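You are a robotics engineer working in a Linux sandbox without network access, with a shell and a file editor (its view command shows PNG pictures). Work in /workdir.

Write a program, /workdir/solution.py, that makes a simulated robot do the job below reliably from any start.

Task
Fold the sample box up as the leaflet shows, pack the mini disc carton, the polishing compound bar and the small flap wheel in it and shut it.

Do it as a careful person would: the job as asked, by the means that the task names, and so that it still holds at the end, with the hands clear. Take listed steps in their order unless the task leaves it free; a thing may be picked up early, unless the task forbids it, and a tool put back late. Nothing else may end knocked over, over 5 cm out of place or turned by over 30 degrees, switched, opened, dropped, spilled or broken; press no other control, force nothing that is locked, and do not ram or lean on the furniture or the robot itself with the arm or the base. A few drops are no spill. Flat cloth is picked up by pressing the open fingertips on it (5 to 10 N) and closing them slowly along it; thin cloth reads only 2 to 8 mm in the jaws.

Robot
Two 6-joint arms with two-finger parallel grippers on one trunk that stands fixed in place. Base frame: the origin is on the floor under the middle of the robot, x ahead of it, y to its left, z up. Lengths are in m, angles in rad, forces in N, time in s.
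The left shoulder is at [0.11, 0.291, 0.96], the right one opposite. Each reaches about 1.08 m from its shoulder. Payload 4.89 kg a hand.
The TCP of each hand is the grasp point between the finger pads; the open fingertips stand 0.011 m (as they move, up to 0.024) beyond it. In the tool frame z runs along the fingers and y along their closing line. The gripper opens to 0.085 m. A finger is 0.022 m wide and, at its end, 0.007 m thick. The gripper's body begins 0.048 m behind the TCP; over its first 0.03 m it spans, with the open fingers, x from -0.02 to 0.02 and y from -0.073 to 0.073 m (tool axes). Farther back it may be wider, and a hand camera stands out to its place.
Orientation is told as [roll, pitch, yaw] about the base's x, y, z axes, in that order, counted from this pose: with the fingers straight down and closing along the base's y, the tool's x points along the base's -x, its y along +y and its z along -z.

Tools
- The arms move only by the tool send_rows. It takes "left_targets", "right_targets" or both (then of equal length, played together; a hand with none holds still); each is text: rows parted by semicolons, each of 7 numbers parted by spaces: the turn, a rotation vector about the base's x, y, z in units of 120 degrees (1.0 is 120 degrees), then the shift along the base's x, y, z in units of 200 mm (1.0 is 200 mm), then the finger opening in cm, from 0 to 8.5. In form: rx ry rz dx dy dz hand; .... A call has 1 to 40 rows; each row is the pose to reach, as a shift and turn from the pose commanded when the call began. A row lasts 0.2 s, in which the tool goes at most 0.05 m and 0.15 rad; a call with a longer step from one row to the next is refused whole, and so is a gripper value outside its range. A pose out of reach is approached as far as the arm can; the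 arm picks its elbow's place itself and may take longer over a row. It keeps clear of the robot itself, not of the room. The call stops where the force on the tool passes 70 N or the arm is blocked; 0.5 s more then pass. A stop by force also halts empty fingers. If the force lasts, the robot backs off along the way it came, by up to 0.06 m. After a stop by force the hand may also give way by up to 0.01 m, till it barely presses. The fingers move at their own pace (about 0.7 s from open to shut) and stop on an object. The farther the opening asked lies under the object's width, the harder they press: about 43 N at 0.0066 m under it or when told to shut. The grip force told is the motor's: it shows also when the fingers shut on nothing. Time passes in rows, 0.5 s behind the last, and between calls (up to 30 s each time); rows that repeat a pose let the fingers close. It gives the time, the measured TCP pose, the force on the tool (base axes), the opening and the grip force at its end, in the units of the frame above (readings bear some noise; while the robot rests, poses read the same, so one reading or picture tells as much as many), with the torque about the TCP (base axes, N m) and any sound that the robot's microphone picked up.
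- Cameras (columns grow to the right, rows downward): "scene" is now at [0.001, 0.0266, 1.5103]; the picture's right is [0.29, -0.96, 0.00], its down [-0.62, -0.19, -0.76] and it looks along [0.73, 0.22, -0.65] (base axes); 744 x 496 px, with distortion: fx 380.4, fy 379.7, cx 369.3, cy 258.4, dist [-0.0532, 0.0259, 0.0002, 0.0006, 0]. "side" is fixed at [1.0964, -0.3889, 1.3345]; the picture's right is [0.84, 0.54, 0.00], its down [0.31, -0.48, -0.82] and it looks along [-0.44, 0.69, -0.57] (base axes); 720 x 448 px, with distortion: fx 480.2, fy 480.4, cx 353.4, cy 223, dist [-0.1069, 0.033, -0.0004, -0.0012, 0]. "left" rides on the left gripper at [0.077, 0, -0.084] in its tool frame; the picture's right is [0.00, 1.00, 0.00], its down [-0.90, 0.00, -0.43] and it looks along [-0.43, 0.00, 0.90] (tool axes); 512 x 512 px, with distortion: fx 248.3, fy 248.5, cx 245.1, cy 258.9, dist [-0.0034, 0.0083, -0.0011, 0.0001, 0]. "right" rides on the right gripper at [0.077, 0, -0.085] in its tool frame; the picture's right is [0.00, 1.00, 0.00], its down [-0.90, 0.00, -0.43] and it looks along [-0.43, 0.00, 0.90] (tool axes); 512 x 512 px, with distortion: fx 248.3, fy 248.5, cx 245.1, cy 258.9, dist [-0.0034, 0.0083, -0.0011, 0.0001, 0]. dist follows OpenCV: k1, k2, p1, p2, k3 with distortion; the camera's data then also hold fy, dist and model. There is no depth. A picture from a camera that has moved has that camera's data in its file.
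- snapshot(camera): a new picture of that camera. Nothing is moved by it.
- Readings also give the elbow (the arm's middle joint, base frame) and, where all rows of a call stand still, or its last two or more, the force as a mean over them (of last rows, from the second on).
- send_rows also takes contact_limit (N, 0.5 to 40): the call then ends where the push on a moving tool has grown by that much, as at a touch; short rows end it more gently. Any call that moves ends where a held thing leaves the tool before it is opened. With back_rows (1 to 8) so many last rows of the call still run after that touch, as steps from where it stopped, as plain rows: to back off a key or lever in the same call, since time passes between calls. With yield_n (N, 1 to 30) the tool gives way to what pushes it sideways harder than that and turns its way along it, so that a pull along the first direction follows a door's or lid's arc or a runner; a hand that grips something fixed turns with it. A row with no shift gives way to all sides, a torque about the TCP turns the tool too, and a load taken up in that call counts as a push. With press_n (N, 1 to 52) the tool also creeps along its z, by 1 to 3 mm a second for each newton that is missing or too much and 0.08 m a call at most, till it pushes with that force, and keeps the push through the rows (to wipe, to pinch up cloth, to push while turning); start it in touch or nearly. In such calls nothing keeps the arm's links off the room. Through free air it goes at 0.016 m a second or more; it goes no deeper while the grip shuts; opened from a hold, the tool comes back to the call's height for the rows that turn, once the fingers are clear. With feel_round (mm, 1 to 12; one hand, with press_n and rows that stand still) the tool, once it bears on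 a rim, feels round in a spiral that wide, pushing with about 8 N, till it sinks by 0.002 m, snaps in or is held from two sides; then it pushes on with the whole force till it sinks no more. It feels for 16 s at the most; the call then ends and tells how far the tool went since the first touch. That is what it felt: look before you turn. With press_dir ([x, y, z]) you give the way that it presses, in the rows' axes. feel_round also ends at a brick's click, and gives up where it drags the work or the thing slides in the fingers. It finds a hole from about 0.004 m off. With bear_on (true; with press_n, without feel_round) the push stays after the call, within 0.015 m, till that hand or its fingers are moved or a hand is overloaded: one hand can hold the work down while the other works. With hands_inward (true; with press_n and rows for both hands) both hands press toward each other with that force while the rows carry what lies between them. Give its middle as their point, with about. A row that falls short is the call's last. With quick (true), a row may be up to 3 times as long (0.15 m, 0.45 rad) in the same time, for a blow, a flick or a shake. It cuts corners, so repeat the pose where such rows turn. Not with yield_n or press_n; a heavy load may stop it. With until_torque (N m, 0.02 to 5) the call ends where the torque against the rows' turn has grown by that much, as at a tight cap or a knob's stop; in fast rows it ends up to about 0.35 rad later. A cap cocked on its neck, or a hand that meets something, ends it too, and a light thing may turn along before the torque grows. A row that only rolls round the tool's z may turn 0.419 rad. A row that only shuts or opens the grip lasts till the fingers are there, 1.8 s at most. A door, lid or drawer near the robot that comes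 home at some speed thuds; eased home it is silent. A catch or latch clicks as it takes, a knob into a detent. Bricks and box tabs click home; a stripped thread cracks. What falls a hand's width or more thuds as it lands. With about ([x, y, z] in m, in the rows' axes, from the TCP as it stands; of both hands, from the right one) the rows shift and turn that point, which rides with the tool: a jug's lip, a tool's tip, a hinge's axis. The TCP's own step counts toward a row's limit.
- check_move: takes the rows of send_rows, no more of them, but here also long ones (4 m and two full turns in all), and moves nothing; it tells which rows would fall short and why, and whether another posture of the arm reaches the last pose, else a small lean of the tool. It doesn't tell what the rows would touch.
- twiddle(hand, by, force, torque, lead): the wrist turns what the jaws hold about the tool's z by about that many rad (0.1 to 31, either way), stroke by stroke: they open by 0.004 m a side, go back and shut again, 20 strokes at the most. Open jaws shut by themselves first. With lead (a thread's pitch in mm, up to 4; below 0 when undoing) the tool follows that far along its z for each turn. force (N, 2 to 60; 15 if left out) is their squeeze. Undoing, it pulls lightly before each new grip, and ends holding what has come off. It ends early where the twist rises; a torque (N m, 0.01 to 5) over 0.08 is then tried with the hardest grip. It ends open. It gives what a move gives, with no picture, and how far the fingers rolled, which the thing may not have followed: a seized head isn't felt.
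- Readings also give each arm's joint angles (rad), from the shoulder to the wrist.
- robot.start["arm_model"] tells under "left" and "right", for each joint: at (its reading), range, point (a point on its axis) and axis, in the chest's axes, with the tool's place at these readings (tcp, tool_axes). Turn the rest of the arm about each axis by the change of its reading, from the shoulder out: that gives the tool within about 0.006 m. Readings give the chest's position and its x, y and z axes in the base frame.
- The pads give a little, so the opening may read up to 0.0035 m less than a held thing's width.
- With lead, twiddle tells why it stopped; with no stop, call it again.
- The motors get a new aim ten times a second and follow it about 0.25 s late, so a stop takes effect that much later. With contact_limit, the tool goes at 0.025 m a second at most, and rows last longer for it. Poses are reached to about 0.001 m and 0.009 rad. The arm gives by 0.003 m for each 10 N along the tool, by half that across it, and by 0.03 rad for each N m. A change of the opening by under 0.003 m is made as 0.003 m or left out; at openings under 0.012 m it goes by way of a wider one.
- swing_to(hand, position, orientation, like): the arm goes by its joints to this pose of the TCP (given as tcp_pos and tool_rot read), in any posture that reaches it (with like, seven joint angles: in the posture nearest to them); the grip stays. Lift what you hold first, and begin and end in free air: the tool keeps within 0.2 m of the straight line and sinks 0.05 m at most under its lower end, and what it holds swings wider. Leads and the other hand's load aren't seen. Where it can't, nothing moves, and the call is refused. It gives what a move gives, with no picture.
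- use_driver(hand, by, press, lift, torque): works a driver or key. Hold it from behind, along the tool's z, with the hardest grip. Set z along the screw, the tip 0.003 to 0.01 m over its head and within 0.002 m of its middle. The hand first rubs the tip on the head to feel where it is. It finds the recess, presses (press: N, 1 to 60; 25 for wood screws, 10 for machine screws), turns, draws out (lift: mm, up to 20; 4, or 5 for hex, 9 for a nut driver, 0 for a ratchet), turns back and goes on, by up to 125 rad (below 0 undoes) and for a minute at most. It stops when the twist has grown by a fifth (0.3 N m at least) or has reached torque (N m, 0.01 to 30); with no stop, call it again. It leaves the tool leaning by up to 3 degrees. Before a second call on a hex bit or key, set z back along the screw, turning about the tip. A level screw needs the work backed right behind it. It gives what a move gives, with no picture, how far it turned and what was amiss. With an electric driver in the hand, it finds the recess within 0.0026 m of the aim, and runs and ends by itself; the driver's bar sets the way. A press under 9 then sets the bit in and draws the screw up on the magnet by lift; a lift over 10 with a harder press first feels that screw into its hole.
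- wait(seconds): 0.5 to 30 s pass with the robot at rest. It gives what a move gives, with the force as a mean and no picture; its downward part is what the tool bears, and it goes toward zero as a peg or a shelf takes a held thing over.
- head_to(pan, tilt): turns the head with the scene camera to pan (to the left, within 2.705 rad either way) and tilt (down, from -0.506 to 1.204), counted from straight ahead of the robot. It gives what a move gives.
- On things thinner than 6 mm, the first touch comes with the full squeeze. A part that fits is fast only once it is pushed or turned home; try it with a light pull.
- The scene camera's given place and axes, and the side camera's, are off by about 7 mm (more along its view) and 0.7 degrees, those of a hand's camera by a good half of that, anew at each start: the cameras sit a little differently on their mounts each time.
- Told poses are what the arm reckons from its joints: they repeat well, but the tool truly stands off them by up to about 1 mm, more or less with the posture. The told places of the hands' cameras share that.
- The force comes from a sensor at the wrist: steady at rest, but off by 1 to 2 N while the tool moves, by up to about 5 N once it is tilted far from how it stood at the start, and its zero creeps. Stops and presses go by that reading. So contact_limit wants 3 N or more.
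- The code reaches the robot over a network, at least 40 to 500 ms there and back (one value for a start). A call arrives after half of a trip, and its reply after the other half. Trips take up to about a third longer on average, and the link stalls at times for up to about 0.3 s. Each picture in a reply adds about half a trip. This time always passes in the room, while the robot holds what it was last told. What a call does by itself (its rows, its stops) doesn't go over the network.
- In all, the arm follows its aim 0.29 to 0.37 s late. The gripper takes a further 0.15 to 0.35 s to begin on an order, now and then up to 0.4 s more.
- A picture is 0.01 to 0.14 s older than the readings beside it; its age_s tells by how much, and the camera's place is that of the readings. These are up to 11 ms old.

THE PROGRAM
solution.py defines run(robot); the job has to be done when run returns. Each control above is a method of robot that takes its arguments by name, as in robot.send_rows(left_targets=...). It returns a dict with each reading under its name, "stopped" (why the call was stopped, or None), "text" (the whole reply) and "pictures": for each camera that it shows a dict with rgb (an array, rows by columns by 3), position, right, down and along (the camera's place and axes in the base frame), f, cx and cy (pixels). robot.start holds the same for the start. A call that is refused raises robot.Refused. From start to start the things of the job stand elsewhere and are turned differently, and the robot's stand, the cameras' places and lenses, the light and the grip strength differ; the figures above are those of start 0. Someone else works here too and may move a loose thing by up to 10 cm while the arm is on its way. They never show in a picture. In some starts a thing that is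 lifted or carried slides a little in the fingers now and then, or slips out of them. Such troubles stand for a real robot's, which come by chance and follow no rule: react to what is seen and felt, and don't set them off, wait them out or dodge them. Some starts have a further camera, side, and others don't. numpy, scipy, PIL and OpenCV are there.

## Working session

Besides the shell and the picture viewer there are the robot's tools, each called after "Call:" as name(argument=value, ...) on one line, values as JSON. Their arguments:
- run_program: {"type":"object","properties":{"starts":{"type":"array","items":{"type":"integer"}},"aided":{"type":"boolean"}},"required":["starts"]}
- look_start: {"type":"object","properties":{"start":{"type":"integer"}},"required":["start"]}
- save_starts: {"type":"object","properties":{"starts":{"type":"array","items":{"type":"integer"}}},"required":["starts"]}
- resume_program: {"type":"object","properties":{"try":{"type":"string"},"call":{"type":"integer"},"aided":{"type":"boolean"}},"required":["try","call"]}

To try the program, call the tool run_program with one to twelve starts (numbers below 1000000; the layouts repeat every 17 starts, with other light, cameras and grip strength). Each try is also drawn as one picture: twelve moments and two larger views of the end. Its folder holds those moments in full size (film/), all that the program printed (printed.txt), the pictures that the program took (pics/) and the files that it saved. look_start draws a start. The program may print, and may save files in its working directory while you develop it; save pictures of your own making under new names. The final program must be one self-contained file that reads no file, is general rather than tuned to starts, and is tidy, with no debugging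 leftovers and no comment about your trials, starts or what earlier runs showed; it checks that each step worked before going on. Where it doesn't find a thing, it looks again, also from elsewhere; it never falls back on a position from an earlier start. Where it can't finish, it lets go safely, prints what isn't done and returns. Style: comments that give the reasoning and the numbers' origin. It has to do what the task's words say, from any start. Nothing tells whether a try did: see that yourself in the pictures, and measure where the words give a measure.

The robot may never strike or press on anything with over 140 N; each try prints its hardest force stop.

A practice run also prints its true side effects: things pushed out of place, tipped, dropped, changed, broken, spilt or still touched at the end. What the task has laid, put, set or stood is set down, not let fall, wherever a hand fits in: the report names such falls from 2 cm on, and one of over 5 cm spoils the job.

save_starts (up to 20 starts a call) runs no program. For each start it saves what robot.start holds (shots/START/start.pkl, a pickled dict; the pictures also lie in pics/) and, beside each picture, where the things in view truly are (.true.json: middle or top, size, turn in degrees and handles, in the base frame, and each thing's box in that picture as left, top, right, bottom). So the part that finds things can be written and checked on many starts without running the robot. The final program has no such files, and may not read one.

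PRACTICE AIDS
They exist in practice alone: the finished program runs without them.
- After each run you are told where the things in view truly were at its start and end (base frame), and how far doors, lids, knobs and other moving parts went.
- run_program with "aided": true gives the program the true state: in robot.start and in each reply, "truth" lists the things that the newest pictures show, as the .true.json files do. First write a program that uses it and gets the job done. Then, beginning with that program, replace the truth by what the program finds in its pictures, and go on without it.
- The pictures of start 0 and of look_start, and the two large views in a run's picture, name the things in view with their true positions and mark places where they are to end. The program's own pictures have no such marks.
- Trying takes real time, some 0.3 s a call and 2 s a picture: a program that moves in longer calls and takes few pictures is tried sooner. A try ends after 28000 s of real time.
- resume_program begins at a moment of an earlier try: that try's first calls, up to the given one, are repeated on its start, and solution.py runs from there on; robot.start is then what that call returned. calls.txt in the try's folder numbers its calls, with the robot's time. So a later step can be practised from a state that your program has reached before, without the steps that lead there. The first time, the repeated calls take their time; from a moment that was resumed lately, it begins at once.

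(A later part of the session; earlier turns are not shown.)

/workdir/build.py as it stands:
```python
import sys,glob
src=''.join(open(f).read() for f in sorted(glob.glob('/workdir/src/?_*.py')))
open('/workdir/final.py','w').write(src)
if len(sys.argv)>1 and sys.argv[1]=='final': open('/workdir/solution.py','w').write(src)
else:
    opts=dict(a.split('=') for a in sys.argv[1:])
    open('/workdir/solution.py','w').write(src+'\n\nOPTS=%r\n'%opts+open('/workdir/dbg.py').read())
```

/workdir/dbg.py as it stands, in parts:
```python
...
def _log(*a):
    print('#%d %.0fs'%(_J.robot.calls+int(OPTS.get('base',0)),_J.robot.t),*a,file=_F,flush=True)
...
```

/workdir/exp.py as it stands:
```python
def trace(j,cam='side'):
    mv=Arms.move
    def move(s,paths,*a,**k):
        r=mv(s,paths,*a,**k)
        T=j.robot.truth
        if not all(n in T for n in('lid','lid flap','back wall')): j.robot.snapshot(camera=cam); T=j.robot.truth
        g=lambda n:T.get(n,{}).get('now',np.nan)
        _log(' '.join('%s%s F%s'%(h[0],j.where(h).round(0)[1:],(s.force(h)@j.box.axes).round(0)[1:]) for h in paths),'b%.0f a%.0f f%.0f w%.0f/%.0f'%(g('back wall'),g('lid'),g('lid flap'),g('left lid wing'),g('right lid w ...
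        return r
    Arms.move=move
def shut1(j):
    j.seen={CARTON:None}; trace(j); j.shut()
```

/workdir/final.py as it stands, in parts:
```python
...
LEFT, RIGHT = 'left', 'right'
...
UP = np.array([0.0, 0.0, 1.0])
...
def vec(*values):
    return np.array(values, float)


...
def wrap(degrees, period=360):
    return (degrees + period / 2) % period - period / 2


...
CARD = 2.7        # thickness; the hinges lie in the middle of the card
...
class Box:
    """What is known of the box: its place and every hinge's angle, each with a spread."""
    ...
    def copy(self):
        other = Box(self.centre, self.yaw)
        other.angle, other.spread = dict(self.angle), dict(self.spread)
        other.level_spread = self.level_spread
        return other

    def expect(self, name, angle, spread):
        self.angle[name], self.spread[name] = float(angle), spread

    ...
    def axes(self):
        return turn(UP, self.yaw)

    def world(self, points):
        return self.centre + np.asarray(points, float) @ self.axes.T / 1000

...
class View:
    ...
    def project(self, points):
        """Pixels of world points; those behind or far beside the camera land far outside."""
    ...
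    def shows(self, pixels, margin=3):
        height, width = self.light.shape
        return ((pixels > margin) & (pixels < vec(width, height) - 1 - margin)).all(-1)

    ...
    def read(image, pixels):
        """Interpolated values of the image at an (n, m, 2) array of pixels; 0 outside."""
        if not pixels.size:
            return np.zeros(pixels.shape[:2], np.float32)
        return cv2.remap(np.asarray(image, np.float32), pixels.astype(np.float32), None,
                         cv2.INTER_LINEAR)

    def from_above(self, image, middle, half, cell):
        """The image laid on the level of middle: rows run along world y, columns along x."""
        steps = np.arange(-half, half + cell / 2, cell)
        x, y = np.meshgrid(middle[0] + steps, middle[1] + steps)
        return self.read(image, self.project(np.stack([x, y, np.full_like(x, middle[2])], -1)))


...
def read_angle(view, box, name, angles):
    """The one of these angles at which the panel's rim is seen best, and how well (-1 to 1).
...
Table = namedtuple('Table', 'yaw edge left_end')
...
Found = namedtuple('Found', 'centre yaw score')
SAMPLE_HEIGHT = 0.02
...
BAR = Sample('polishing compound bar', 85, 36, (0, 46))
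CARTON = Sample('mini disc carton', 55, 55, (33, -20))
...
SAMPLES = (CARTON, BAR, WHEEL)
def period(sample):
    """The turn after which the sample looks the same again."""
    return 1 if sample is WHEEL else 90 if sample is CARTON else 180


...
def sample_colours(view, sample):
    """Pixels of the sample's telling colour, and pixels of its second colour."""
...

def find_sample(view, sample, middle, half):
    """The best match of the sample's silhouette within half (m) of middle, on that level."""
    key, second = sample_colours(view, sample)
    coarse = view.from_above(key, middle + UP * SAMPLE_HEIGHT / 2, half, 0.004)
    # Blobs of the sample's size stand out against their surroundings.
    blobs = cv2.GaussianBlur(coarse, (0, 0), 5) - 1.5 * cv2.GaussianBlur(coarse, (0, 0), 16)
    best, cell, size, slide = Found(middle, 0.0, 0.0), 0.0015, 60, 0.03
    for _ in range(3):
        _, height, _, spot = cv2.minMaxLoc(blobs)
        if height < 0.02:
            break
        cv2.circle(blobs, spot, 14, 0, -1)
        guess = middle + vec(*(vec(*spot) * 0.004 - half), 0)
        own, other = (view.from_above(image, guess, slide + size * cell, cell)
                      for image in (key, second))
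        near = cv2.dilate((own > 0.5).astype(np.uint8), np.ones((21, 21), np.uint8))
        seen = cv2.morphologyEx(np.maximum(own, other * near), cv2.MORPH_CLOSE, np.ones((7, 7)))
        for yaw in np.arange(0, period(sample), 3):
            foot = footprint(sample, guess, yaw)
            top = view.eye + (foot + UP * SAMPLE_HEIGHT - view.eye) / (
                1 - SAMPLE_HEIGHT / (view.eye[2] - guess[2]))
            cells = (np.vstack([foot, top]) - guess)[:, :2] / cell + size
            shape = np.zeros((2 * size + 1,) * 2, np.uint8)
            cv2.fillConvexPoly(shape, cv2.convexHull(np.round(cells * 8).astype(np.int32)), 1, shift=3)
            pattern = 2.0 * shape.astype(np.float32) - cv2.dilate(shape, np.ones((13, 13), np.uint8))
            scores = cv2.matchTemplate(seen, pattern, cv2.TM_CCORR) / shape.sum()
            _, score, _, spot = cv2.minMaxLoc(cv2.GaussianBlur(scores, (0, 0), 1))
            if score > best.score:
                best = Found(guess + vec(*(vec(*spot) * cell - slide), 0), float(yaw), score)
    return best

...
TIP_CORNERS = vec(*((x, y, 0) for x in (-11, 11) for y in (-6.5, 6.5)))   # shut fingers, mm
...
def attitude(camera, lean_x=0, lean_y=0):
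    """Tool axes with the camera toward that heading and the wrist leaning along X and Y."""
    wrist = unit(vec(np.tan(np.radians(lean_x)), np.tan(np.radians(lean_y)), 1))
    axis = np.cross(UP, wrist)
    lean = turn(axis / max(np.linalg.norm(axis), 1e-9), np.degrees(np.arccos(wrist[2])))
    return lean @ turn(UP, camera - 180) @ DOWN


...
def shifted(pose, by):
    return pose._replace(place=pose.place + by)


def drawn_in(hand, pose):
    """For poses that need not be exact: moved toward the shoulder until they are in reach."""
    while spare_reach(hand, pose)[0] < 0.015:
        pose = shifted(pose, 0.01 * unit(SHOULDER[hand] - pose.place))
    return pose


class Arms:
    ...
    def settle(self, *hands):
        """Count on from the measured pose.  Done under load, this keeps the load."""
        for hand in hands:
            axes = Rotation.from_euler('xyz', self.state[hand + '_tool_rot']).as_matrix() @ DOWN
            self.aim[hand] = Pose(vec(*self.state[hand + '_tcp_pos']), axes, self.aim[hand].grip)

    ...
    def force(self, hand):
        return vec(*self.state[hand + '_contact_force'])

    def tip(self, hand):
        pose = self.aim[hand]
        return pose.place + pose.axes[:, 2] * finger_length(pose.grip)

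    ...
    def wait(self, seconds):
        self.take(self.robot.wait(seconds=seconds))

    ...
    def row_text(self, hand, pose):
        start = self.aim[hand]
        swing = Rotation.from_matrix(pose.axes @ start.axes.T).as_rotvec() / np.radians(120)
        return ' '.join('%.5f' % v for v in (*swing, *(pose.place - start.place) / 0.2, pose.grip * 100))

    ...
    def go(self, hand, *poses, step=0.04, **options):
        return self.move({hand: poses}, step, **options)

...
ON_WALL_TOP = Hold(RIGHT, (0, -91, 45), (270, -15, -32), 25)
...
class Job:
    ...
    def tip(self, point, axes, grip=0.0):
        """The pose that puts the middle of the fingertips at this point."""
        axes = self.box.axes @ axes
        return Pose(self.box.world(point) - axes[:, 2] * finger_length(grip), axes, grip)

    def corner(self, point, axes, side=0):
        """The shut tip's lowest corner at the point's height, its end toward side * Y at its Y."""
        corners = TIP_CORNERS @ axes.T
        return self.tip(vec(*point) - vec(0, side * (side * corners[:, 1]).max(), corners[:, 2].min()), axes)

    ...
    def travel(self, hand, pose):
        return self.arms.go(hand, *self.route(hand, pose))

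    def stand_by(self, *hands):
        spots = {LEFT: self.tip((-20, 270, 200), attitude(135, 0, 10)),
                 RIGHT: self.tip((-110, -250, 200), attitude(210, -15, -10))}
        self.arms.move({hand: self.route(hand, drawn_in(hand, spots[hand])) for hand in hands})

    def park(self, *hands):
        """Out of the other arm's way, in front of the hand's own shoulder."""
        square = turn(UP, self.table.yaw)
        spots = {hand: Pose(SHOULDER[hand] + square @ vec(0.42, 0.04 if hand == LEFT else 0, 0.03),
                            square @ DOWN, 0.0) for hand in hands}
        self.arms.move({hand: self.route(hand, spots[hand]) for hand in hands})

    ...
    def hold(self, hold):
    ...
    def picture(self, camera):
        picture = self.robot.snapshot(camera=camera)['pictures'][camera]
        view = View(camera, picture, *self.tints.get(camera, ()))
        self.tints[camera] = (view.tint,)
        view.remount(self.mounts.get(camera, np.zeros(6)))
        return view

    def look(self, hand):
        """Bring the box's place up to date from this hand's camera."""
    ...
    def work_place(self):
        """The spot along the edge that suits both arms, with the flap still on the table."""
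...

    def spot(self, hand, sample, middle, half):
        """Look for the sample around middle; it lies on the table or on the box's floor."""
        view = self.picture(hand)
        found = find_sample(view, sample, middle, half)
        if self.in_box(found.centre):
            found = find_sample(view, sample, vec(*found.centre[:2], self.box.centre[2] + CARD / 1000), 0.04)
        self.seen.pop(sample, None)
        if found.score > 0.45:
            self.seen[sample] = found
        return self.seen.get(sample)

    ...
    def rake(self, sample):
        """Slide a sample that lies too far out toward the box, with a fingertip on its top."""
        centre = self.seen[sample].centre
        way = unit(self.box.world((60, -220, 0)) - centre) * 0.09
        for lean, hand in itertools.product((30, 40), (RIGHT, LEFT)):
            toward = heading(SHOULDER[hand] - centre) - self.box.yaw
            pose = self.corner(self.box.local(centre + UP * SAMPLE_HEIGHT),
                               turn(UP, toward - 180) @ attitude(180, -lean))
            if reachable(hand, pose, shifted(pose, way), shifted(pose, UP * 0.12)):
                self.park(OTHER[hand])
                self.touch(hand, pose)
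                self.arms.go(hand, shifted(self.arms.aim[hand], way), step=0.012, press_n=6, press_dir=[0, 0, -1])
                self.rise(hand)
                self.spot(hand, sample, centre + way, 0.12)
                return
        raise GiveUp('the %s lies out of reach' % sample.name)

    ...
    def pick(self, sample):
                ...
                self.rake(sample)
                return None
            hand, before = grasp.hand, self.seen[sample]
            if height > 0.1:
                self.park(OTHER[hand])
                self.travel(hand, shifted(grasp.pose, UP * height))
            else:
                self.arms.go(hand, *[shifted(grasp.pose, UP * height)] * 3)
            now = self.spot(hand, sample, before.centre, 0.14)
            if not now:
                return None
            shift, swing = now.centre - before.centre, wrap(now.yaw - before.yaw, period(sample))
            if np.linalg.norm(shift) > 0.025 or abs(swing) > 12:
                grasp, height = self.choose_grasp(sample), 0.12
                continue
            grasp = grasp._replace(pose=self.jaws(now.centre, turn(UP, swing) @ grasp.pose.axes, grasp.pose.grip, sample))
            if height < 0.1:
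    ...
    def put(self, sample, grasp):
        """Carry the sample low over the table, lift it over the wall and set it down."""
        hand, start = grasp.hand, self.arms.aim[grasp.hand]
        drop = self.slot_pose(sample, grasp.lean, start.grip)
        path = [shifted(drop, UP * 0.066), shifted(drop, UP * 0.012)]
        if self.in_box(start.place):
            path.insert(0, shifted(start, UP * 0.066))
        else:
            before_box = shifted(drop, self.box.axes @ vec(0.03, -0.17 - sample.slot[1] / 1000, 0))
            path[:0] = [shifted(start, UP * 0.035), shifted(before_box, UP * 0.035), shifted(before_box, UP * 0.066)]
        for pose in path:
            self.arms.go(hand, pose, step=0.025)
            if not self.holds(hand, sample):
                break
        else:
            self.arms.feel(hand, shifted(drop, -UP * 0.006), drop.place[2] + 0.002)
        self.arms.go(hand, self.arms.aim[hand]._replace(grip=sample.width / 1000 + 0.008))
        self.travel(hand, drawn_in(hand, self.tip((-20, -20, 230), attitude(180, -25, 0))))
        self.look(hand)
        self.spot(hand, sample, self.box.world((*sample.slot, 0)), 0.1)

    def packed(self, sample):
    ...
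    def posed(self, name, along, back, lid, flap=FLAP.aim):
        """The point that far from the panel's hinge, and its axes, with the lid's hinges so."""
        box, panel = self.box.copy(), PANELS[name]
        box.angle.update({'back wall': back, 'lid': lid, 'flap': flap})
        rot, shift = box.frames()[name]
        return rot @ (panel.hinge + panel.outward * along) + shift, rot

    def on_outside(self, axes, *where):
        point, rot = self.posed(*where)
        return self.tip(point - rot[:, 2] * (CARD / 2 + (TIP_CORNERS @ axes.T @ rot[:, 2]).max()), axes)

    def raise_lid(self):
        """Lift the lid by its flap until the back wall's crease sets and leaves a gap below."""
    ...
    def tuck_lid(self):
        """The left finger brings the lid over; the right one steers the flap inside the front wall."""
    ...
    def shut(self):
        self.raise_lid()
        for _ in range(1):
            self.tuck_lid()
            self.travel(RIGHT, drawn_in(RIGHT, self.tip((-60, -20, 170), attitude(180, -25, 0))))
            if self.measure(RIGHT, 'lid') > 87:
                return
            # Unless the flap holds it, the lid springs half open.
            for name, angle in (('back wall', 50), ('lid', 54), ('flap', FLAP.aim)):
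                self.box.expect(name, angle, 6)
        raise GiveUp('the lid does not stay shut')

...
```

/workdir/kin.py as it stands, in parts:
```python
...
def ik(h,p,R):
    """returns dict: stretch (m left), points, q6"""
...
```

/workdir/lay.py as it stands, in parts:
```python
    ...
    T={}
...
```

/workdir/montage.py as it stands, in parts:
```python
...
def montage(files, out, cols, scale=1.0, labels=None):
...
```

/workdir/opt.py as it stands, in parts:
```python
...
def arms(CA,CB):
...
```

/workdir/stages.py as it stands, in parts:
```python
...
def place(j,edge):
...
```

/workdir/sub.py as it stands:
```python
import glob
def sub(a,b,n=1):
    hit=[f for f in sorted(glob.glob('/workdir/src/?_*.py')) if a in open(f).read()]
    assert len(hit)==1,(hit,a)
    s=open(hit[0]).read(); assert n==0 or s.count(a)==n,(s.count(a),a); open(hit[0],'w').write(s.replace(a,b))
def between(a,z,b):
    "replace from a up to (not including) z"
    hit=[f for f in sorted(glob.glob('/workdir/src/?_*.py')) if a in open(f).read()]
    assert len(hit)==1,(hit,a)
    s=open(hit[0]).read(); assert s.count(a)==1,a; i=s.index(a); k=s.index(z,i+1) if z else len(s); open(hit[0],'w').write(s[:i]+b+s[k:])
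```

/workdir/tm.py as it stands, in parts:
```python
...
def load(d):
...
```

```bash
cd /workdir && python3 - <<'E'
from sub import *
between("    def on_outside(self, axes, *where):","    def raise_lid",'''    def on_outside(self, axes, *where):
        """The pose that sets the shut tip's leading edge on the panel's outer face."""
        point, rot = self.posed(*where)
        corners = TIP_CORNERS @ axes.T
        lead = corners[np.argsort(corners @ rot[:, 2])[-2:]].mean(0)
        return self.tip(point - rot[:, 2] * CARD / 2 - lead, axes)

''')
between("    def tuck_lid(self):","    def shut(self):",'''    def tuck_lid(self):
        """The left finger brings the lid over; the right one steers the flap inside the front wall."""
        behind, before = attitude(90, 0, 35), attitude(270, -15, -20)

        def lid(along, back, angle):
            return self.on_outside(behind, 'lid', along, back, angle)

        def flap(along, angle, bend):
            return self.on_outside(before, 'flap', along, 90, angle, bend)

        self.hold(ON_WALL_TOP)
        self.travel(LEFT, self.tip((0, 360, 150), behind))
        self.arms.go(LEFT, self.tip((0, 350, 12), behind), self.tip((0, 285, 9), behind), step=0.03)
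        self.arms.go(LEFT, *(lid(145, b, min(b / 3, 16)) for b in range(10, 91, 10)),
                     *(lid(156 - 0.7 * a, 90, a) for a in (30, 45, 55, 60)), step=0.02)
        # Close to the hinge the finger pushes more down than forward, so the box stays put.
        self.arms.go(LEFT, lid(80, 90, 59), lid(45, 90, 60), step=0.01)
        pinned, self.held = self.arms.aim[RIGHT], None
        self.arms.go(RIGHT, *(shifted(pinned, self.box.axes @ by / 1000) for by in vec((0, -3, 16), (0, -25, 20))),
                     step=0.01)
        self.arms.settle(RIGHT)
        self.arms.go(RIGHT, self.corner((0, -115, 110), before, 1), step=0.02)
        # The flap's edge passes the wall's top at 75 degrees, and must be bent by 97 for that.
        # Some 12 degrees of the bend asked are lost as the back wall and the arm give.
        for bend in (114, 122, 130):
            self.arms.go(LEFT, lid(45, 90, 65), step=0.003)
            self.arms.go(RIGHT, flap(27, 65, 56), flap(27, 65, 85), flap(27, 65, bend), step=0.005)
            angles = np.arange(66, 79.1, 1)
            self.arms.move({LEFT: [lid(45, 90, a) for a in angles],
                            RIGHT: [flap(27 - 0.65 * (a - 65), a, bend) for a in angles]})
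            # The lid alone pushes back with 4 N; much more, and the flap stands on the wall.
            if self.arms.force(LEFT)[2] < 9:
                break
            self.arms.go(RIGHT, self.corner((0, -115, 75), before, 1), step=0.01)
        self.arms.go(RIGHT, shifted(self.arms.aim[RIGHT], self.box.axes @ vec(0, -0.016, 0.004)), step=0.004)
        self.arms.go(RIGHT, self.tip((0, -120, 110), before))
        if self.arms.go(LEFT, lid(45, 90, 93), step=0.002, contact_limit=12):
            self.arms.wait(8)
        self.arms.go(LEFT, lid(45, 90, 80), self.tip((0, 130, 100), behind), step=0.01)
        for name, angle in (('back wall', 88), ('lid', 93), ('flap', 85)):
            self.box.expect(name, angle, 2)
        self.stand_by(LEFT, RIGHT)

''')
E
cat >> exp.py <<'E'
def shut2(j):
    j.seen={CARTON:None}; j.raise_lid(); j.robot.snapshot(camera='side'); trace(j); j.tuck_lid()
    for p,a in(((-60,-20,170),(180,-25,0)),((-20,-120,110),(270,-15,-35)),((-130,-40,60),(180,-50,0))):
        j.travel(RIGHT, drawn_in(RIGHT, j.tip(p, attitude(*a)))); j.look(RIGHT)
    j.arms.wait(20)
E
python3 build.py load=054_start13 first=7 last=7 base=388 exp=shut2
```

```text
(no output)
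```

Call:
resume_program(try="054_start13", call=388, aided=true)

```text
start 13: the program ran to its end; ended at 916 s after 41 calls; force stops 0; side effects: none; picture: runs/057_start13/film.png
truly, at the start (base frame, m): sample box middle [0.73, -0.069, 0.741], turned -3.0 degrees; mini disc carton middle [0.683, -0.404, 0.75], turned 58.0 degrees; sample box inside top [0.73, -0.067, 0.743], turned -3.0 degrees; polishing compound bar middle [0.845, -0.463, 0.75], turned -105.0 degrees; small flap wheel middle [0.89, -0.325, 0.75], turned -159.0 degrees; sample box left back ear middle [0.619, 0.048, 0.741], turned to 0.0 degrees (shut 90.0, open 0.0); sample box left lid wing middle [0.635, 0.159, 0.741], turned to 0.0 degrees (shut 90.0, open 0.0); sample box back wall middle [0.736, 0.043, 0.741], turned to -0.0 degrees (shut 90.0, open 0.0); sample box lid middle [0.741, 0.15, 0.741], turned to 0.0 degrees (shut 90.0, open 0.0); sample box left side middle [0.613, -0.063, 0.741], turned to 0.0 degrees (shut 90.0, open 0.0); sample box right back ear middle [0.853, 0.037, 0.741], turned to 0.0 degrees (shut 90.0, open 0.0); sample box lid flap middle [0.747, 0.252, 0.741], turned to 0.0 degrees (shut 90.0, open 0.0); sample box right lid wing middle [0.848, 0.148, 0.741], turned to 0.0 degrees (shut 90.0, open 0.0); sample box left front ear middle [0.608, -0.176, 0.741], turned to -0.0 degrees (shut 90.0, open 0.0); sample box right side middle [0.847, -0.075, 0.741], turned to 0.0 degrees (shut 90.0, open 0.0); sample box front wall middle [0.725, -0.181, 0.741], turned to -0.0 degrees (shut 90.0, open 0.0)
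truly, at the end (base frame, m): sample box middle [0.656, 0.133, 0.741], turned -4.0 degrees; mini disc carton middle [0.688, 0.111, 0.753], turned 87.0 degrees; sample box inside top [0.657, 0.135, 0.743], turned -4.0 degrees; polishing compound bar middle [0.669, 0.18, 0.753], turned 176.0 degrees; small flap wheel middle [0.621, 0.117, 0.753], turned -163.0 degrees; sample box left side middle [0.565, 0.14, 0.767], turned to 90.3 degrees (shut 90.0, open 0.0); sample box left lid wing middle [0.572, 0.144, 0.77], turned to 97.0 degrees (shut 90.0, open 0.0); sample box wall top middle [0.651, 0.05, 0.793], turned to 90.0 degrees (shut 90.0, open 0.0); sample box lid middle [0.657, 0.14, 0.79], turned to 94.0 degrees (shut 90.0, open 0.0); sample box left back ear middle [0.6, 0.221, 0.767], turned to 90.0 degrees (shut 90.0, open 0.0); sample box lid flap middle [0.651, 0.058, 0.766], turned to 85.7 degrees (shut 90.0, open 0.0); sample box inner wall middle [0.651, 0.054, 0.767], turned to 89.2 degrees (shut 90.0, open 0.0); sample box front wall middle [0.65, 0.047, 0.767], turned to 89.4 degrees (shut 90.0, open 0.0); sample box back wall middle [0.663, 0.221, 0.767], turned to 87.7 degrees (shut 90.0, open 0.0); sample box right lid wing middle [0.74, 0.132, 0.77], turned to 99.4 degrees (shut 90.0, open 0.0); sample box right side middle [0.748, 0.127, 0.767], turned to 90.3 degrees (shut 90.0, open 0.0)
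truly, parts that move: sample box left back ear turns from 90 (shut) to 0 (open) degrees: 0 at the start, 0 to 91.1 on the way, 90 at the end; sample box left lid wing turns from 90 (shut) to 0 (open) degrees: 0 at the start, 0 to 97.1 on the way, 97 at the end; sample box back wall turns from 90 (shut) to 0 (open) degrees: -0 at the start, -0 to 90.5 on the way, 87.7 at the end; sample box lid turns from 90 (shut) to 0 (open) degrees: 0 at the start, -1 to 94 on the way, 94 at the end; sample box left side turns from 90 (shut) to 0 (open) degrees: 0 at the start, 0 to 90.4 on the way, 90.3 at the end; sample box right back ear turns from 90 (shut) to 0 (open) degrees: 0 at the start, 0 to 90.1 on the way, 89.5 at the end; sample box lid flap turns from 90 (shut) to 0 (open) degrees: 0 at the start, 0 to 111.1 on the way, 85.7 at the end; sample box right lid wing turns from 90 (shut) to 0 (open) degrees: 0 at the start, 0 to 99.5 on the way, 99.4 at the end
```

```bash
cd /workdir; cut -c1-130 runs/057_start13/log.txt | grep -v "^#[0-9]* [0-9]*s \(look\|touch\)" | sed -n 6,34p
```

```text
#406 846s l[-21. 117.] F[-1.  2.] b90 a60 f69 w97/99 dY1.5
#407 849s l[39. 83.] F[-3.  4.] b90 a59 f69 w97/99 dY1.5
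#408 851s r[-116.   71.] F[0. 0.] b90 a60 f69 w97/99 dY1.6
#409 852s r[-126.  115.] F[-1.  1.] b90 a60 f69 w97/99 dY1.6
#410 853s l[37. 79.] F[-1.  4.] b90 a64 f69 w97/99 dY0.6
#411 857s r[-73.  91.] F[-4.  1.] b89 a66 f111 w97/99 dY0.5
#412 860s l[34. 69.] F[1. 9.] r[-81.  62.] F[-3.  1.] b90 a77 f106 w97/99 dY0.6
#413 862s r[-97.  66.] F[-0. -0.] b90 a79 f96 w97/99 dY0.5
#414 863s r[-120.  110.] F[-0.  0.] b90 a79 f96 w97/99 dY0.5
#416 865s l[32. 58.] F[-2.  6.] b89 a93 fnan w97/99 dY0.5
#417 874s   dwell [[2.0, -2.0, 6.0], [1.0, -0.0, 0.0]] err [-0.8, -1.0, -0.7] 0.2 y-4.2 | bw=89 lid=93
#418 878s l[130. 100.] F[-2.  1.] b88 a94 f86 w97/99 dY0.5
#419 879s l[130. 140.] F[-2.  1.] b88 a94 f86 w97/99 dY0.5
#420 880s r[-120.  140.] F[-0.  0.] b88 a94 f86 w97/99 dY0.5
#421 883s l[270. 200.] F[-1.  0.] r[-250.  200.] F[0. 0.] b88 a94 f86 w97/99 dY0.5
#421 883s tuck_lid ->   err [-0.7, -0.9, -0.7] 0.3 y-4.3 | flap=86 
#422 886s r[-20. 170.] F[-1.  0.] b88 a94 f86 w97/99 dY0.5
#424 890s r[-120.  110.] F[-0.  1.] b88 a94 f86 w97/99 dY-2.0
#426 891s r[-117.  140.] F[-0.  0.] b88 a94 f86 w97/99 dY0.7
#427 895s r[-40.  60.] F[-2.  0.] b88 a94 f86 w97/99 dY0.7
#429 916s   dwell [[1.0, -1.0, 0.0], [-0.0, -2.0, 0.0]] err [-2.4, 4.2, -0.7] 0.6 y-4.2 | 
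#429 916s END err [-2.4, 4.2, -0.7] 0.6 y-4.2 | A=89 B=90 C=89 bw=88 lid=94 flap=86 ns=90 nbe=90 nw=97 fs=90 fw=99
```

```bash
cd /workdir; python3 - <<'E'
import pickle,numpy as np,cv2
from montage import montage
from tm import *
D=pickle.load(open('runs/054_start13/data.pkl','rb'))
I=[i for i,d in enumerate(D) if d['tag']=='spot' and d['call'] in(288,312,382,296)]
ims=[]
for i in I:
    d=D[i]; v,b=load(d); S=[s for s in SAMPLES if s.name in d['args']][0]
    im=cv2.imdecode(d['pic']['rgb'],1)[:,:,::-1].copy(); k,s=sample_colours(v,S)
    ims.append(im[40:400,76:436]); ims.append((np.dstack([s,k,k])*255).astype(np.uint8)[40:400,76:436].copy())
montage(ims,'v/a.png',4,1.0)
E
```

```text
(no output)
```

View /workdir/v/a.png

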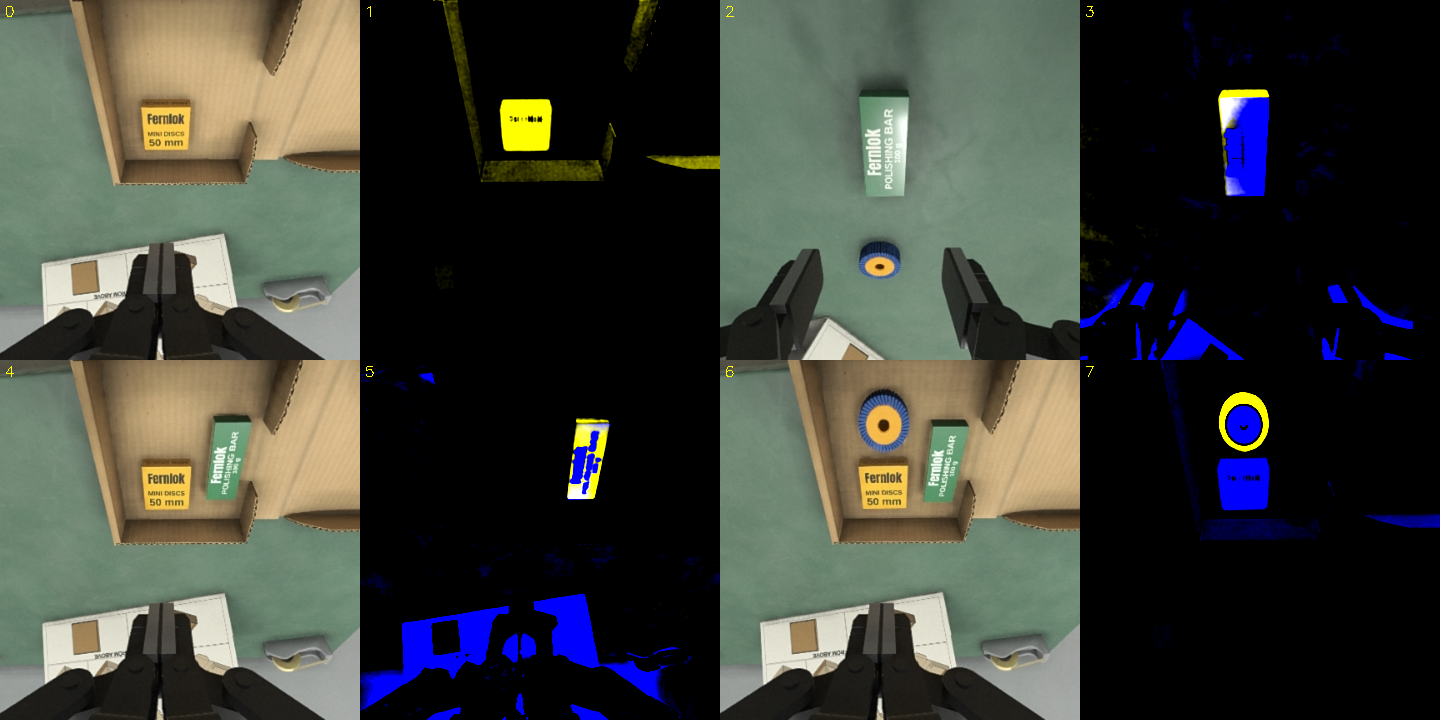

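```bash
cd /workdir && python3 - <<'E'
from sub import *
between("def find_sample(view, sample, middle, half):","        for yaw in np.arange(0, period",'''def find_sample(view, sample, middle, half):
    """The best match of the sample's silhouette within half (m) of middle, on that level."""
    key, second = sample_colours(view, sample)

    def silhouette(centre, extent, cell):
        # The second colour counts only near the telling one; glare can whiten most of the bar.
        own, other = (view.from_above(image, centre, extent, cell) for image in (key, second))
        span = 2 * int((0.05 if sample is BAR else 0.015) / cell) + 1
        sure = cv2.morphologyEx((own > 0.5).astype(np.uint8), cv2.MORPH_OPEN, np.ones((2, 2), np.uint8))
        return np.maximum(own, other * cv2.dilate(sure, np.ones((span, span), np.uint8)))

    # Blobs of the sample's size stand out against their surroundings.
    coarse = silhouette(middle + UP * SAMPLE_HEIGHT / 2, half + 0.16, 0.004)
    blobs = (cv2.GaussianBlur(coarse, (0, 0), 5) - 1.5 * cv2.GaussianBlur(coarse, (0, 0), 16))[40:-40, 40:-40].copy()
    best, cell, size, slide = Found(middle, 0.0, 0.0), 0.0015, 60, 0.03
    for _ in range(3):
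        _, height, _, spot = cv2.minMaxLoc(blobs)
        if height < 0.02:
            break
        cv2.circle(blobs, spot, 14, 0, -1)
        guess = middle + vec(*(vec(*spot) * 0.004 - half), 0)
        seen = cv2.morphologyEx(silhouette(guess, slide + size * cell, cell), cv2.MORPH_CLOSE, np.ones((7, 7)))
''')
between("        # The flap's edge passes the wall's top at 75","        for name, angle in (('back wall', 88)",'''        # The flap's edge passes the wall's top at 75 degrees, and must be bent by 97 for that.
        # Up to 12 degrees of the bend asked are lost as the back wall and the arm give.
        for bend in (114, 122, 130):
            self.arms.go(LEFT, lid(45, 90, 65), step=0.003)
            self.arms.go(RIGHT, flap(27, 65, 56), flap(27, 65, 85), flap(27, 65, bend), step=0.005)
            angles = np.arange(66, 79.1, 1)
            self.arms.move({LEFT: [lid(45, 90, a) for a in angles],
                            RIGHT: [flap(27 - 0.65 * (a - 65), a, bend) for a in angles]})
            self.arms.go(RIGHT, shifted(self.arms.aim[RIGHT], self.box.axes @ vec(0, -0.016, 0.004)), step=0.004)
            self.arms.go(RIGHT, self.tip((0, -120, 110), before))
            # An early stop means that the flap stands on the wall instead of inside it.
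            self.arms.go(LEFT, lid(45, 90, 93), step=0.002, contact_limit=10)
            if self.arms.aim[LEFT].place[2] < lid(45, 90, 87).place[2]:
                self.arms.wait(8)
                break
        self.arms.go(LEFT, lid(45, 90, 80), self.tip((0, 130, 100), behind), step=0.01)
''')
between("        for _ in range(1):\n            self.tuck_lid()","            # Unless the flap holds it",'''        for _ in range(3):
            self.tuck_lid()
            view = self.look_inside(RIGHT)
            if (read_angle(view, self.box, 'lid', np.arange(60, 100, 1.5))[0] > 87
                    and find_sample(view, CARTON, self.seen[CARTON].centre, 0.03).score < 0.45):
                return
''')
sub('''        self.travel(hand, drawn_in(hand, self.tip((-20, -20, 230), attitude(180, -25, 0))))
        self.look(hand)
        self.spot(hand, sample, self.box.world((*sample.slot, 0)), 0.1)
''','''        view = self.look_inside(hand)
        for other in SAMPLES[:SAMPLES.index(sample) + 1]:
            self.spot(view, other, self.box.world((0, 0, 0)), 0.1)
''')
sub('''    def spot(self, hand, sample, middle, half):
        """Look for the sample around middle; it lies on the table or on the box's floor."""
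        view = self.picture(hand)
''','''    def look_inside(self, hand):
        self.travel(hand, drawn_in(hand, self.tip((0, -40, 200), attitude(180, -20, 0))))
        return self.look(hand)

    def spot(self, view, sample, middle, half):
        """Look for the sample around middle; it lies on the table or on the box's floor."""
''')
sub("self.spot(hand, sample, centre + way, 0.12)","self.spot(self.picture(hand), sample, centre + way, 0.12)")
sub("now = self.spot(hand, sample, before.centre, 0.14)","now = self.spot(self.picture(hand), sample, before.centre, 0.14)")
E
python3 build.py; cat > ts.py <<'E'
from tm import *
import glob
for r in sys.argv[1:]:
    D=pickle.load(open('runs/%s/data.pkl'%r,'rb')); out=[]
    for i,d in enumerate(D):
        if d['tag'] not in('spot','survey','spotpic'): continue
        if 'left' not in d['args']: d['args']=d['args']+['right']
        v,b=load(d)
        for S in SAMPLES:
            if S.name not in d['things'] or (d['tag']=='spot' and S.name not in d['args']): continue
            t=d['things'][S.name]; c=vec(*t['centre'][:2],b.centre[2]+(0.0027 if t['centre'][2]>0.7515 else 0))
            if not v.shows(v.project(c),20): continue
            f=find_sample(v,S,c+vec(0.05,-0.04,0)*(1 if d['tag']=='spot' else 3),0.14 if d['tag']=='spot' else 0.36)
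            out.append('%d%s%s %.2f(%.0f,%.0f,%.0f)'%(d['call'],d['tag'][1],S.name[0],f.score,*((f.centre-c)[:2]*1000),wrap(f.yaw-t['yaw'],period(S))))
    print(r,' '.join(out))
E
python3 ts.py 054_start13 054_start2 049_start6
```

```text
054_start13 252um 0.89(-1,2,2) 252up 0.89(-1,2,0) 252us 0.82(-1,2,0) 255pm 0.90(0,2,2) 257pm 0.90(0,4,-1) 269um 0.89(-1,0,-3) 269up 0.89(-1,1,0) 269us 0.82(-1,0,0) 272pm 0.89(2,2,-3) 274pm 0.89(2,2,0) 288pm 0.91(1,-0,1) 293up 0.90(-1,0,0) 293us 0.82(-1,0,0) 293um 0.92(1,0,1) 293up 0.90(-1,1,0) 293us 0.81(0,1,0) 296pp 0.88(-2,-1,0) 298pp 0.84(-3,-2,0) 312pp 0.77(2,1,4) 315pp 0.84(2,1,1) 317pp 0.86(0,1,1) 329pp 0.76(2,2,1) 332pp 0.85(0,3,1) 334pp 0.86(-0,3,-2) 346pp 0.77(2,1,1) 349pp 0.85(0,1,-2) 351pp 0.86(-1,3,1) 363pp 0.77(2,2,1) 366ps 0.91(1,2,0) 368ps 0.91(-1,3,0) 382ps 0.77(-1,1,0) 387um 0.91(1,2,0) 387up 0.50(5,-4,31) 387us 0.79(1,0,0)
054_start2 252um 0.89(1,0,-1) 252up 0.87(-0,-0,1) 252us 0.76(-1,-0,0) 255pm 0.89(2,-1,-1) 257pm 0.89(0,1,2) 271pm 0.91(2,-2,-1) 276up 0.86(-2,0,1) 276us 0.77(-1,-0,0) 276um 0.92(2,0,-1) 276up 0.86(-3,1,1) 276us 0.77(-4,2,0) 279pp 0.91(1,-1,1) 281pp 0.88(1,-3,1) 298pp 0.74(1,-0,3) 301pp 0.83(2,-2,0) 303pp 0.83(-1,-1,3) 315pp 0.76(1,-0,3) 318pp 0.85(1,-0,0) 320pp 0.83(-1,-2,0) 329ps 0.91(2,0,0) 331ps 0.90(0,1,0) 348ps 0.84(1,-0,0) 353um 0.91(3,2,-1) 353us 0.84(2,2,0)
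049_start6 216um 0.89(2,-2,1) 216up 0.89(2,-1,0) 216us 0.79(-2,0,0) 219pm 0.90(-1,-3,1) 221pm 0.91(-1,-3,1) 234pm 0.91(1,-3,0) 239up 0.89(2,-1,0) 239us 0.78(-2,2,0) 239um 0.86(1,-0,0) 239up 0.90(2,1,0) 239us 0.79(1,1,0) 242pp 0.91(0,-2,0) 244pp 0.89(-1,-1,0) 256pp 0.83(2,-3,0) 259ps 0.91(1,-2,0) 261ps 0.90(-1,-2,0) 273ps 0.72(3,-3,0) 278um 0.86(2,1,0) 278us 0.69(1,-2,0)
```

```bash
cd /workdir && python3 lay.py 2>/dev/null | cut -c1-230 | sed -n '1p;3p;8p;11p;14p'; grep -h "robot's body" runs/054_start7/log.txt | head -3; grep -n "check_move" *.py | head
```

```text
 0 yaw  45.0 edge 0.598 left 0.25 Rsh (-853 -339) blank ( 186 -285)    1 work (  88 -146) ( 303 -551) (  97 -641) (  99 -536) []
 2 yaw   0.0 edge 0.570 left 0.48 Rsh (-510 -420) blank ( 229 -124)   -3 work (  88  100) ( 117 -404) ( 368 -541) ( 329 -420) []
 7 yaw  45.5 edge 0.573 left 0.31 Rsh (-830 -337) blank ( 189 -319)   -3 work (  88 -172) ( 101 -597) ( 254 -632) ( 110 -738) []
10 yaw  44.5 edge 0.618 left 0.25 Rsh (-870 -342) blank ( 182 -220)   21 work (  88 -188) ( 159 -482) (  70 -531) ( 152 -603) []
13 yaw   0.0 edge 0.590 left 0.55 Rsh (-530 -420) blank ( 140  -69)   -3 work (  88  130) (  93 -404) ( 255 -463) ( 300 -325) []
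#222 477s SHORT left hand out of reach, approa row 1 (row 1: the arm would meet the robot's body; short by 0.015 m and 0.0 rad)
#223 478s SHORT left hand out of reach, approa row 2 (row 2: the arm would meet the robot's body; short by 0.004 m and 0.0 rad)
#224 479s SHORT left hand out of reach, approa row 2 (row 2: the arm would meet the robot's body; short by 0.004 m and 0.0 rad)
```

```bash
cd /workdir && cat >> exp.py <<'E'
def chk(j,hand,poses):
    r=j.robot.check_move(**{hand+'_targets':'; '.join(j.arms.row_text(hand,p) for p in poses)})
    return r['text'].replace('\n',' | ')
def body1(j):
    j.table=Table(45.0,0.583,0.25); j.box=Box((0,0,0.74),45.0); j.box.centre=j.work_place(); j.park(RIGHT)
    c=j.box.centre.copy(); first=True
    for d in(0,-30,-60):
      j.box.centre=c+j.box.axes@vec(0,d/1000,0)
      for y in(258,225):
        o=[]
        for a in((90,-10,0),(90,0,0),(90,6,0),(270,0,0),(90,0,12),(90,-5,26),(90,0,-10)):
            t=chk(j,LEFT,[j.tip((-141,y,z),attitude(*a)) for z in(130,40,-2)])
            if first: _log(t); first=False
            import re
            s=re.findall(r'short by ([\d.]+) m',t); o.append('%s:%s'%(a,max(s) if s else '-' if 'short' not in t and 'body' not in t else '?'))
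        _log(d,y,*o)
E
python3 build.py exp=body1
```

```text
(no output)
```

Call:
run_program(starts=[0], aided=true)

```text
start 0: the program ran to its end; ended at 22 s after 43 calls; force stops 0; side effects: none; picture: runs/058_start0/film.png
truly, at the start (base frame, m): sample box middle [0.756, 0.353, 0.741], turned 46.0 degrees; mini disc carton middle [1.027, 0.248, 0.75], turned 160.0 degrees; sample box inside top [0.755, 0.354, 0.743], turned 46.0 degrees; polishing compound bar middle [0.945, 0.038, 0.75], turned -157.0 degrees; small flap wheel middle [0.872, 0.114, 0.75], turned -63.0 degrees; sample box left lid wing middle [0.522, 0.432, 0.741], turned to 0.0 degrees (shut 90.0, open 0.0); sample box lid middle [0.599, 0.506, 0.741], turned to 0.0 degrees (shut 90.0, open 0.0); sample box lid flap middle [0.525, 0.577, 0.741], turned to 0.0 degrees (shut 90.0, open 0.0); sample box left back ear middle [0.594, 0.347, 0.741], turned to 0.0 degrees (shut 90.0, open 0.0); sample box back wall middle [0.675, 0.431, 0.741], turned to -0.0 degrees (shut 90.0, open 0.0); sample box right lid wing middle [0.671, 0.585, 0.741], turned to 0.0 degrees (shut 90.0, open 0.0); sample box right back ear middle [0.757, 0.515, 0.741], turned to 0.0 degrees (shut 90.0, open 0.0); sample box left side middle [0.674, 0.269, 0.741], turned to 0.0 degrees (shut 90.0, open 0.0); sample box right side middle [0.837, 0.437, 0.741], turned to 0.0 degrees (shut 90.0, open 0.0); sample box left front ear middle [0.755, 0.191, 0.741], turned to -0.0 degrees (shut 90.0, open 0.0)
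truly, at the end (base frame, m): sample box middle [0.756, 0.353, 0.741], turned 46.0 degrees; mini disc carton middle [1.027, 0.248, 0.75], turned 160.0 degrees; sample box inside top [0.755, 0.354, 0.743], turned 46.0 degrees; polishing compound bar middle [0.945, 0.038, 0.75], turned -157.0 degrees; small flap wheel middle [0.872, 0.114, 0.75], turned -63.0 degrees; sample box left lid wing middle [0.522, 0.432, 0.741], turned to 0.0 degrees (shut 90.0, open 0.0); sample box lid middle [0.599, 0.506, 0.741], turned to 0.0 degrees (shut 90.0, open 0.0); sample box lid flap middle [0.525, 0.577, 0.741], turned to 0.0 degrees (shut 90.0, open 0.0); sample box left back ear middle [0.594, 0.347, 0.741], turned to 0.0 degrees (shut 90.0, open 0.0); sample box back wall middle [0.675, 0.431, 0.741], turned to -0.0 degrees (shut 90.0, open 0.0); sample box right lid wing middle [0.671, 0.585, 0.741], turned to 0.0 degrees (shut 90.0, open 0.0); sample box right back ear middle [0.757, 0.515, 0.741], turned to 0.0 degrees (shut 90.0, open 0.0); sample box left side middle [0.674, 0.269, 0.741], turned to 0.0 degrees (shut 90.0, open 0.0); sample box right side middle [0.837, 0.437, 0.741], turned to 0.0 degrees (shut 90.0, open 0.0)
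truly, parts that move: sample box left lid wing turns from 90 (shut) to 0 (open) degrees: 0 at the start, 0 to 0 on the way, 0 at the end; sample box lid turns from 90 (shut) to 0 (open) degrees: 0 at the start, 0 to 0 on the way, 0 at the end; sample box lid flap turns from 90 (shut) to 0 (open) degrees: 0 at the start, 0 to 0 on the way, 0 at the end; sample box left back ear turns from 90 (shut) to 0 (open) degrees: 0 at the start, 0 to 0 on the way, 0 at the end; sample box back wall turns from 90 (shut) to 0 (open) degrees: -0 at the start, -0 to -0 on the way, -0 at the end; sample box right lid wing turns from 90 (shut) to 0 (open) degrees: 0 at the start, 0 to 0 on the way, 0 at the end; sample box right back ear turns from 90 (shut) to 0 (open) degrees: 0 at the start, 0 to 0 on the way, 0 at the end; sample box left side turns from 90 (shut) to 0 (open) degrees: 0 at the start, 0 to 0 on the way, 0 at the end
```

```bash
cd /workdir; cut -c1-420 runs/058_start0/log.txt
```

```text
#2 3s left hand would fall short: row 2, 3 (row 2: the arm would meet the robot's body; short by 0.076 m and 0.0 rad; another posture of the arm reaches the last pose)
#8 3s 0 258 (90, -10, 0):0.076 (90, 0, 0):0.024 (90, 6, 0):0.02 (270, 0, 0):0.024 (90, 0, 12):0.055 (90, -5, 26):0.039 (90, 0, -10):-
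#15 3s 0 225 (90, -10, 0):0.052 (90, 0, 0):0.026 (90, 6, 0):- (270, 0, 0):0.026 (90, 0, 12):0.044 (90, -5, 26):0.019 (90, 0, -10):-
#22 3s -30 258 (90, -10, 0):0.055 (90, 0, 0):0.033 (90, 6, 0):- (270, 0, 0):0.031 (90, 0, 12):0.045 (90, -5, 26):0.021 (90, 0, -10):-
#29 3s -30 225 (90, -10, 0):0.011 (90, 0, 0):- (90, 6, 0):- (270, 0, 0):- (90, 0, 12):0.027 (90, -5, 26):0.09 (90, 0, -10):-
#36 3s -60 258 (90, -10, 0):0.017 (90, 0, 0):- (90, 6, 0):- (270, 0, 0):- (90, 0, 12):0.03 (90, -5, 26):0.089 (90, 0, -10):-
#43 3s -60 225 (90, -10, 0):- (90, 0, 0):- (90, 6, 0):- (270, 0, 0):- (90, 0, 12):0.022 (90, -5, 26):0.089 (90, 0, -10):-
#43 3s END err [-112.0, 67.4, 0.0] -0.7 y0.7 | 
```

```bash
cd /workdir && cat > t4.py <<'E'
from final import *
import kin,re,ast
j=Job.__new__(Job); j.table=Table(45.0,0.583,0.25); j.box=Box((0,0,0.74),45.0); c=j.work_place()
rows=[]
for l in open('runs/058_start0/log.txt').read().split('\n')[1:7]:
    d,y=map(int,l.split()[2:4]); j.box.centre=c+j.box.axes@vec(0,d/1000,0)
    for a,r in re.findall(r'(\([^)]*\)):(\S+)',l):
        p=j.tip((-141,y,-2),attitude(*ast.literal_eval(a))); k=kin.ik('left',p.place,p.axes)
        rows.append((np.linalg.norm((k['w1']-k['sh'])),r,d,y,a,np.hypot(*(k['w2']-k['sh'])[:2]),k['w1'].round(2),k['f'].round(2),k['el'].round(2)))
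for r in sorted(rows,key=lambda r:r[0]):
    if '270' not in r[4]: print('%.3f %-6s %3d %d %-13s r%.3f'%r[:6],*r[6:])
E
python3 t4.py
```

```text
0.139 0.021  -30 258 (90, -5, 26)  r0.183 [0.19 0.4  0.99] [0.07 0.45 0.99] [0.09 0.5  1.38]
0.139 0.019    0 225 (90, -5, 26)  r0.184 [0.19 0.4  0.99] [0.07 0.45 0.99] [0.1  0.51 1.37]
0.139 0.039    0 258 (90, -5, 26)  r0.174 [0.19 0.42 1.  ] [0.06 0.43 1.  ] [0.05 0.32 1.37]
0.142 0.089  -60 258 (90, -5, 26)  r0.197 [0.2  0.39 0.98] [0.08 0.46 0.98] [0.15 0.56 1.35]
0.142 0.09   -30 225 (90, -5, 26)  r0.198 [0.2  0.38 0.98] [0.09 0.46 0.98] [0.15 0.56 1.35]
0.151 0.089  -60 225 (90, -5, 26)  r0.215 [0.2  0.38 0.97] [0.11 0.47 0.97] [0.19 0.55 1.34]
0.151 0.076    0 258 (90, -10, 0)  r0.212 [0.19 0.35 0.98] [0.11 0.46 0.98] [0.14 0.48 1.37]
0.156 0.055    0 258 (90, 0, 12)   r0.215 [0.21 0.4  1.  ] [0.1  0.48 1.  ] [0.05 0.41 1.38]
0.165 0.045  -30 258 (90, 0, 12)   r0.231 [0.22 0.39 1.  ] [0.12 0.48 1.  ] [0.07 0.43 1.38]
0.166 0.055  -30 258 (90, -10, 0)  r0.235 [0.21 0.35 0.98] [0.14 0.46 0.98] [0.14 0.46 1.38]
0.166 0.044    0 225 (90, 0, 12)   r0.232 [0.22 0.39 1.  ] [0.12 0.48 1.  ] [0.08 0.44 1.38]
0.167 0.052    0 225 (90, -10, 0)  r0.237 [0.21 0.34 0.98] [0.15 0.46 0.98] [0.14 0.46 1.38]
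0.177 0.024    0 258 (90, 0, 0)    r0.246 [0.23 0.38 1.  ] [0.14 0.49 1.  ] [0.07 0.43 1.38]
0.177 0.03   -60 258 (90, 0, 12)   r0.249 [0.23 0.38 1.  ] [0.15 0.49 1.  ] [0.1  0.45 1.38]
0.178 0.027  -30 225 (90, 0, 12)   r0.251 [0.23 0.38 1.  ] [0.15 0.49 1.  ] [0.1  0.45 1.38]
0.184 0.017  -60 258 (90, -10, 0)  r0.259 [0.22 0.34 0.98] [0.18 0.46 0.98] [0.15 0.45 1.38]
0.186 0.011  -30 225 (90, -10, 0)  r0.262 [0.22 0.34 0.98] [0.18 0.46 0.98] [0.15 0.45 1.38]
0.192 0.033  -30 258 (90, 0, 0)    r0.266 [0.24 0.37 1.  ] [0.17 0.49 1.  ] [0.09 0.44 1.38]
0.193 0.026    0 225 (90, 0, 0)    r0.268 [0.24 0.37 1.  ] [0.17 0.49 1.  ] [0.09 0.44 1.38]
0.194 0.022  -60 225 (90, 0, 12)   r0.271 [0.24 0.37 0.99] [0.18 0.49 0.99] [0.12 0.45 1.38]
0.196 0.02     0 258 (90, 6, 0)    r0.268 [0.25 0.4  1.01] [0.16 0.5  1.01] [0.07 0.43 1.38]
0.201 -        0 258 (90, 0, -10)  r0.277 [0.25 0.37 1.01] [0.19 0.49 1.01] [0.09 0.44 1.38]
0.207 -      -60 225 (90, -10, 0)  r0.287 [0.24 0.32 0.99] [0.21 0.45 0.99] [0.16 0.44 1.37]
0.209 -      -60 258 (90, 0, 0)    r0.288 [0.26 0.36 1.  ] [0.2  0.48 1.  ] [0.11 0.44 1.38]
0.211 -      -30 258 (90, 6, 0)    r0.287 [0.26 0.39 1.01] [0.19 0.5  1.01] [0.08 0.43 1.38]
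0.211 -      -30 225 (90, 0, 0)    r0.290 [0.26 0.36 1.  ] [0.2  0.48 1.  ] [0.11 0.44 1.38]
0.212 -        0 225 (90, 6, 0)    r0.288 [0.26 0.39 1.01] [0.19 0.5  1.01] [0.09 0.44 1.38]
0.221 -      -30 258 (90, 0, -10)  r0.300 [0.27 0.36 1.01] [0.22 0.48 1.01] [0.11 0.44 1.38]
0.223 -        0 225 (90, 0, -10)  r0.302 [0.27 0.35 1.01] [0.22 0.48 1.01] [0.11 0.44 1.38]
0.228 -      -60 258 (90, 6, 0)    r0.307 [0.28 0.38 1.01] [0.22 0.5  1.01] [0.1  0.44 1.38]
0.230 -      -30 225 (90, 6, 0)    r0.309 [0.28 0.38 1.01] [0.22 0.5  1.01] [0.1  0.44 1.38]
0.231 -      -60 225 (90, 0, 0)    r0.313 [0.28 0.35 1.  ] [0.23 0.48 1.  ] [0.13 0.44 1.38]
0.242 -      -60 258 (90, 0, -10)  r0.324 [0.28 0.34 1.01] [0.25 0.47 1.01] [0.13 0.44 1.38]
0.244 -      -30 225 (90, 0, -10)  r0.326 [0.29 0.34 1.01] [0.25 0.47 1.01] [0.13 0.44 1.38]
0.249 -      -60 225 (90, 6, 0)    r0.331 [0.3  0.36 1.01] [0.25 0.49 1.01] [0.12 0.44 1.38]
0.267 -      -60 225 (90, 0, -10)  r0.351 [0.31 0.33 1.01] [0.28 0.46 1.01] [0.14 0.44 1.38]
```

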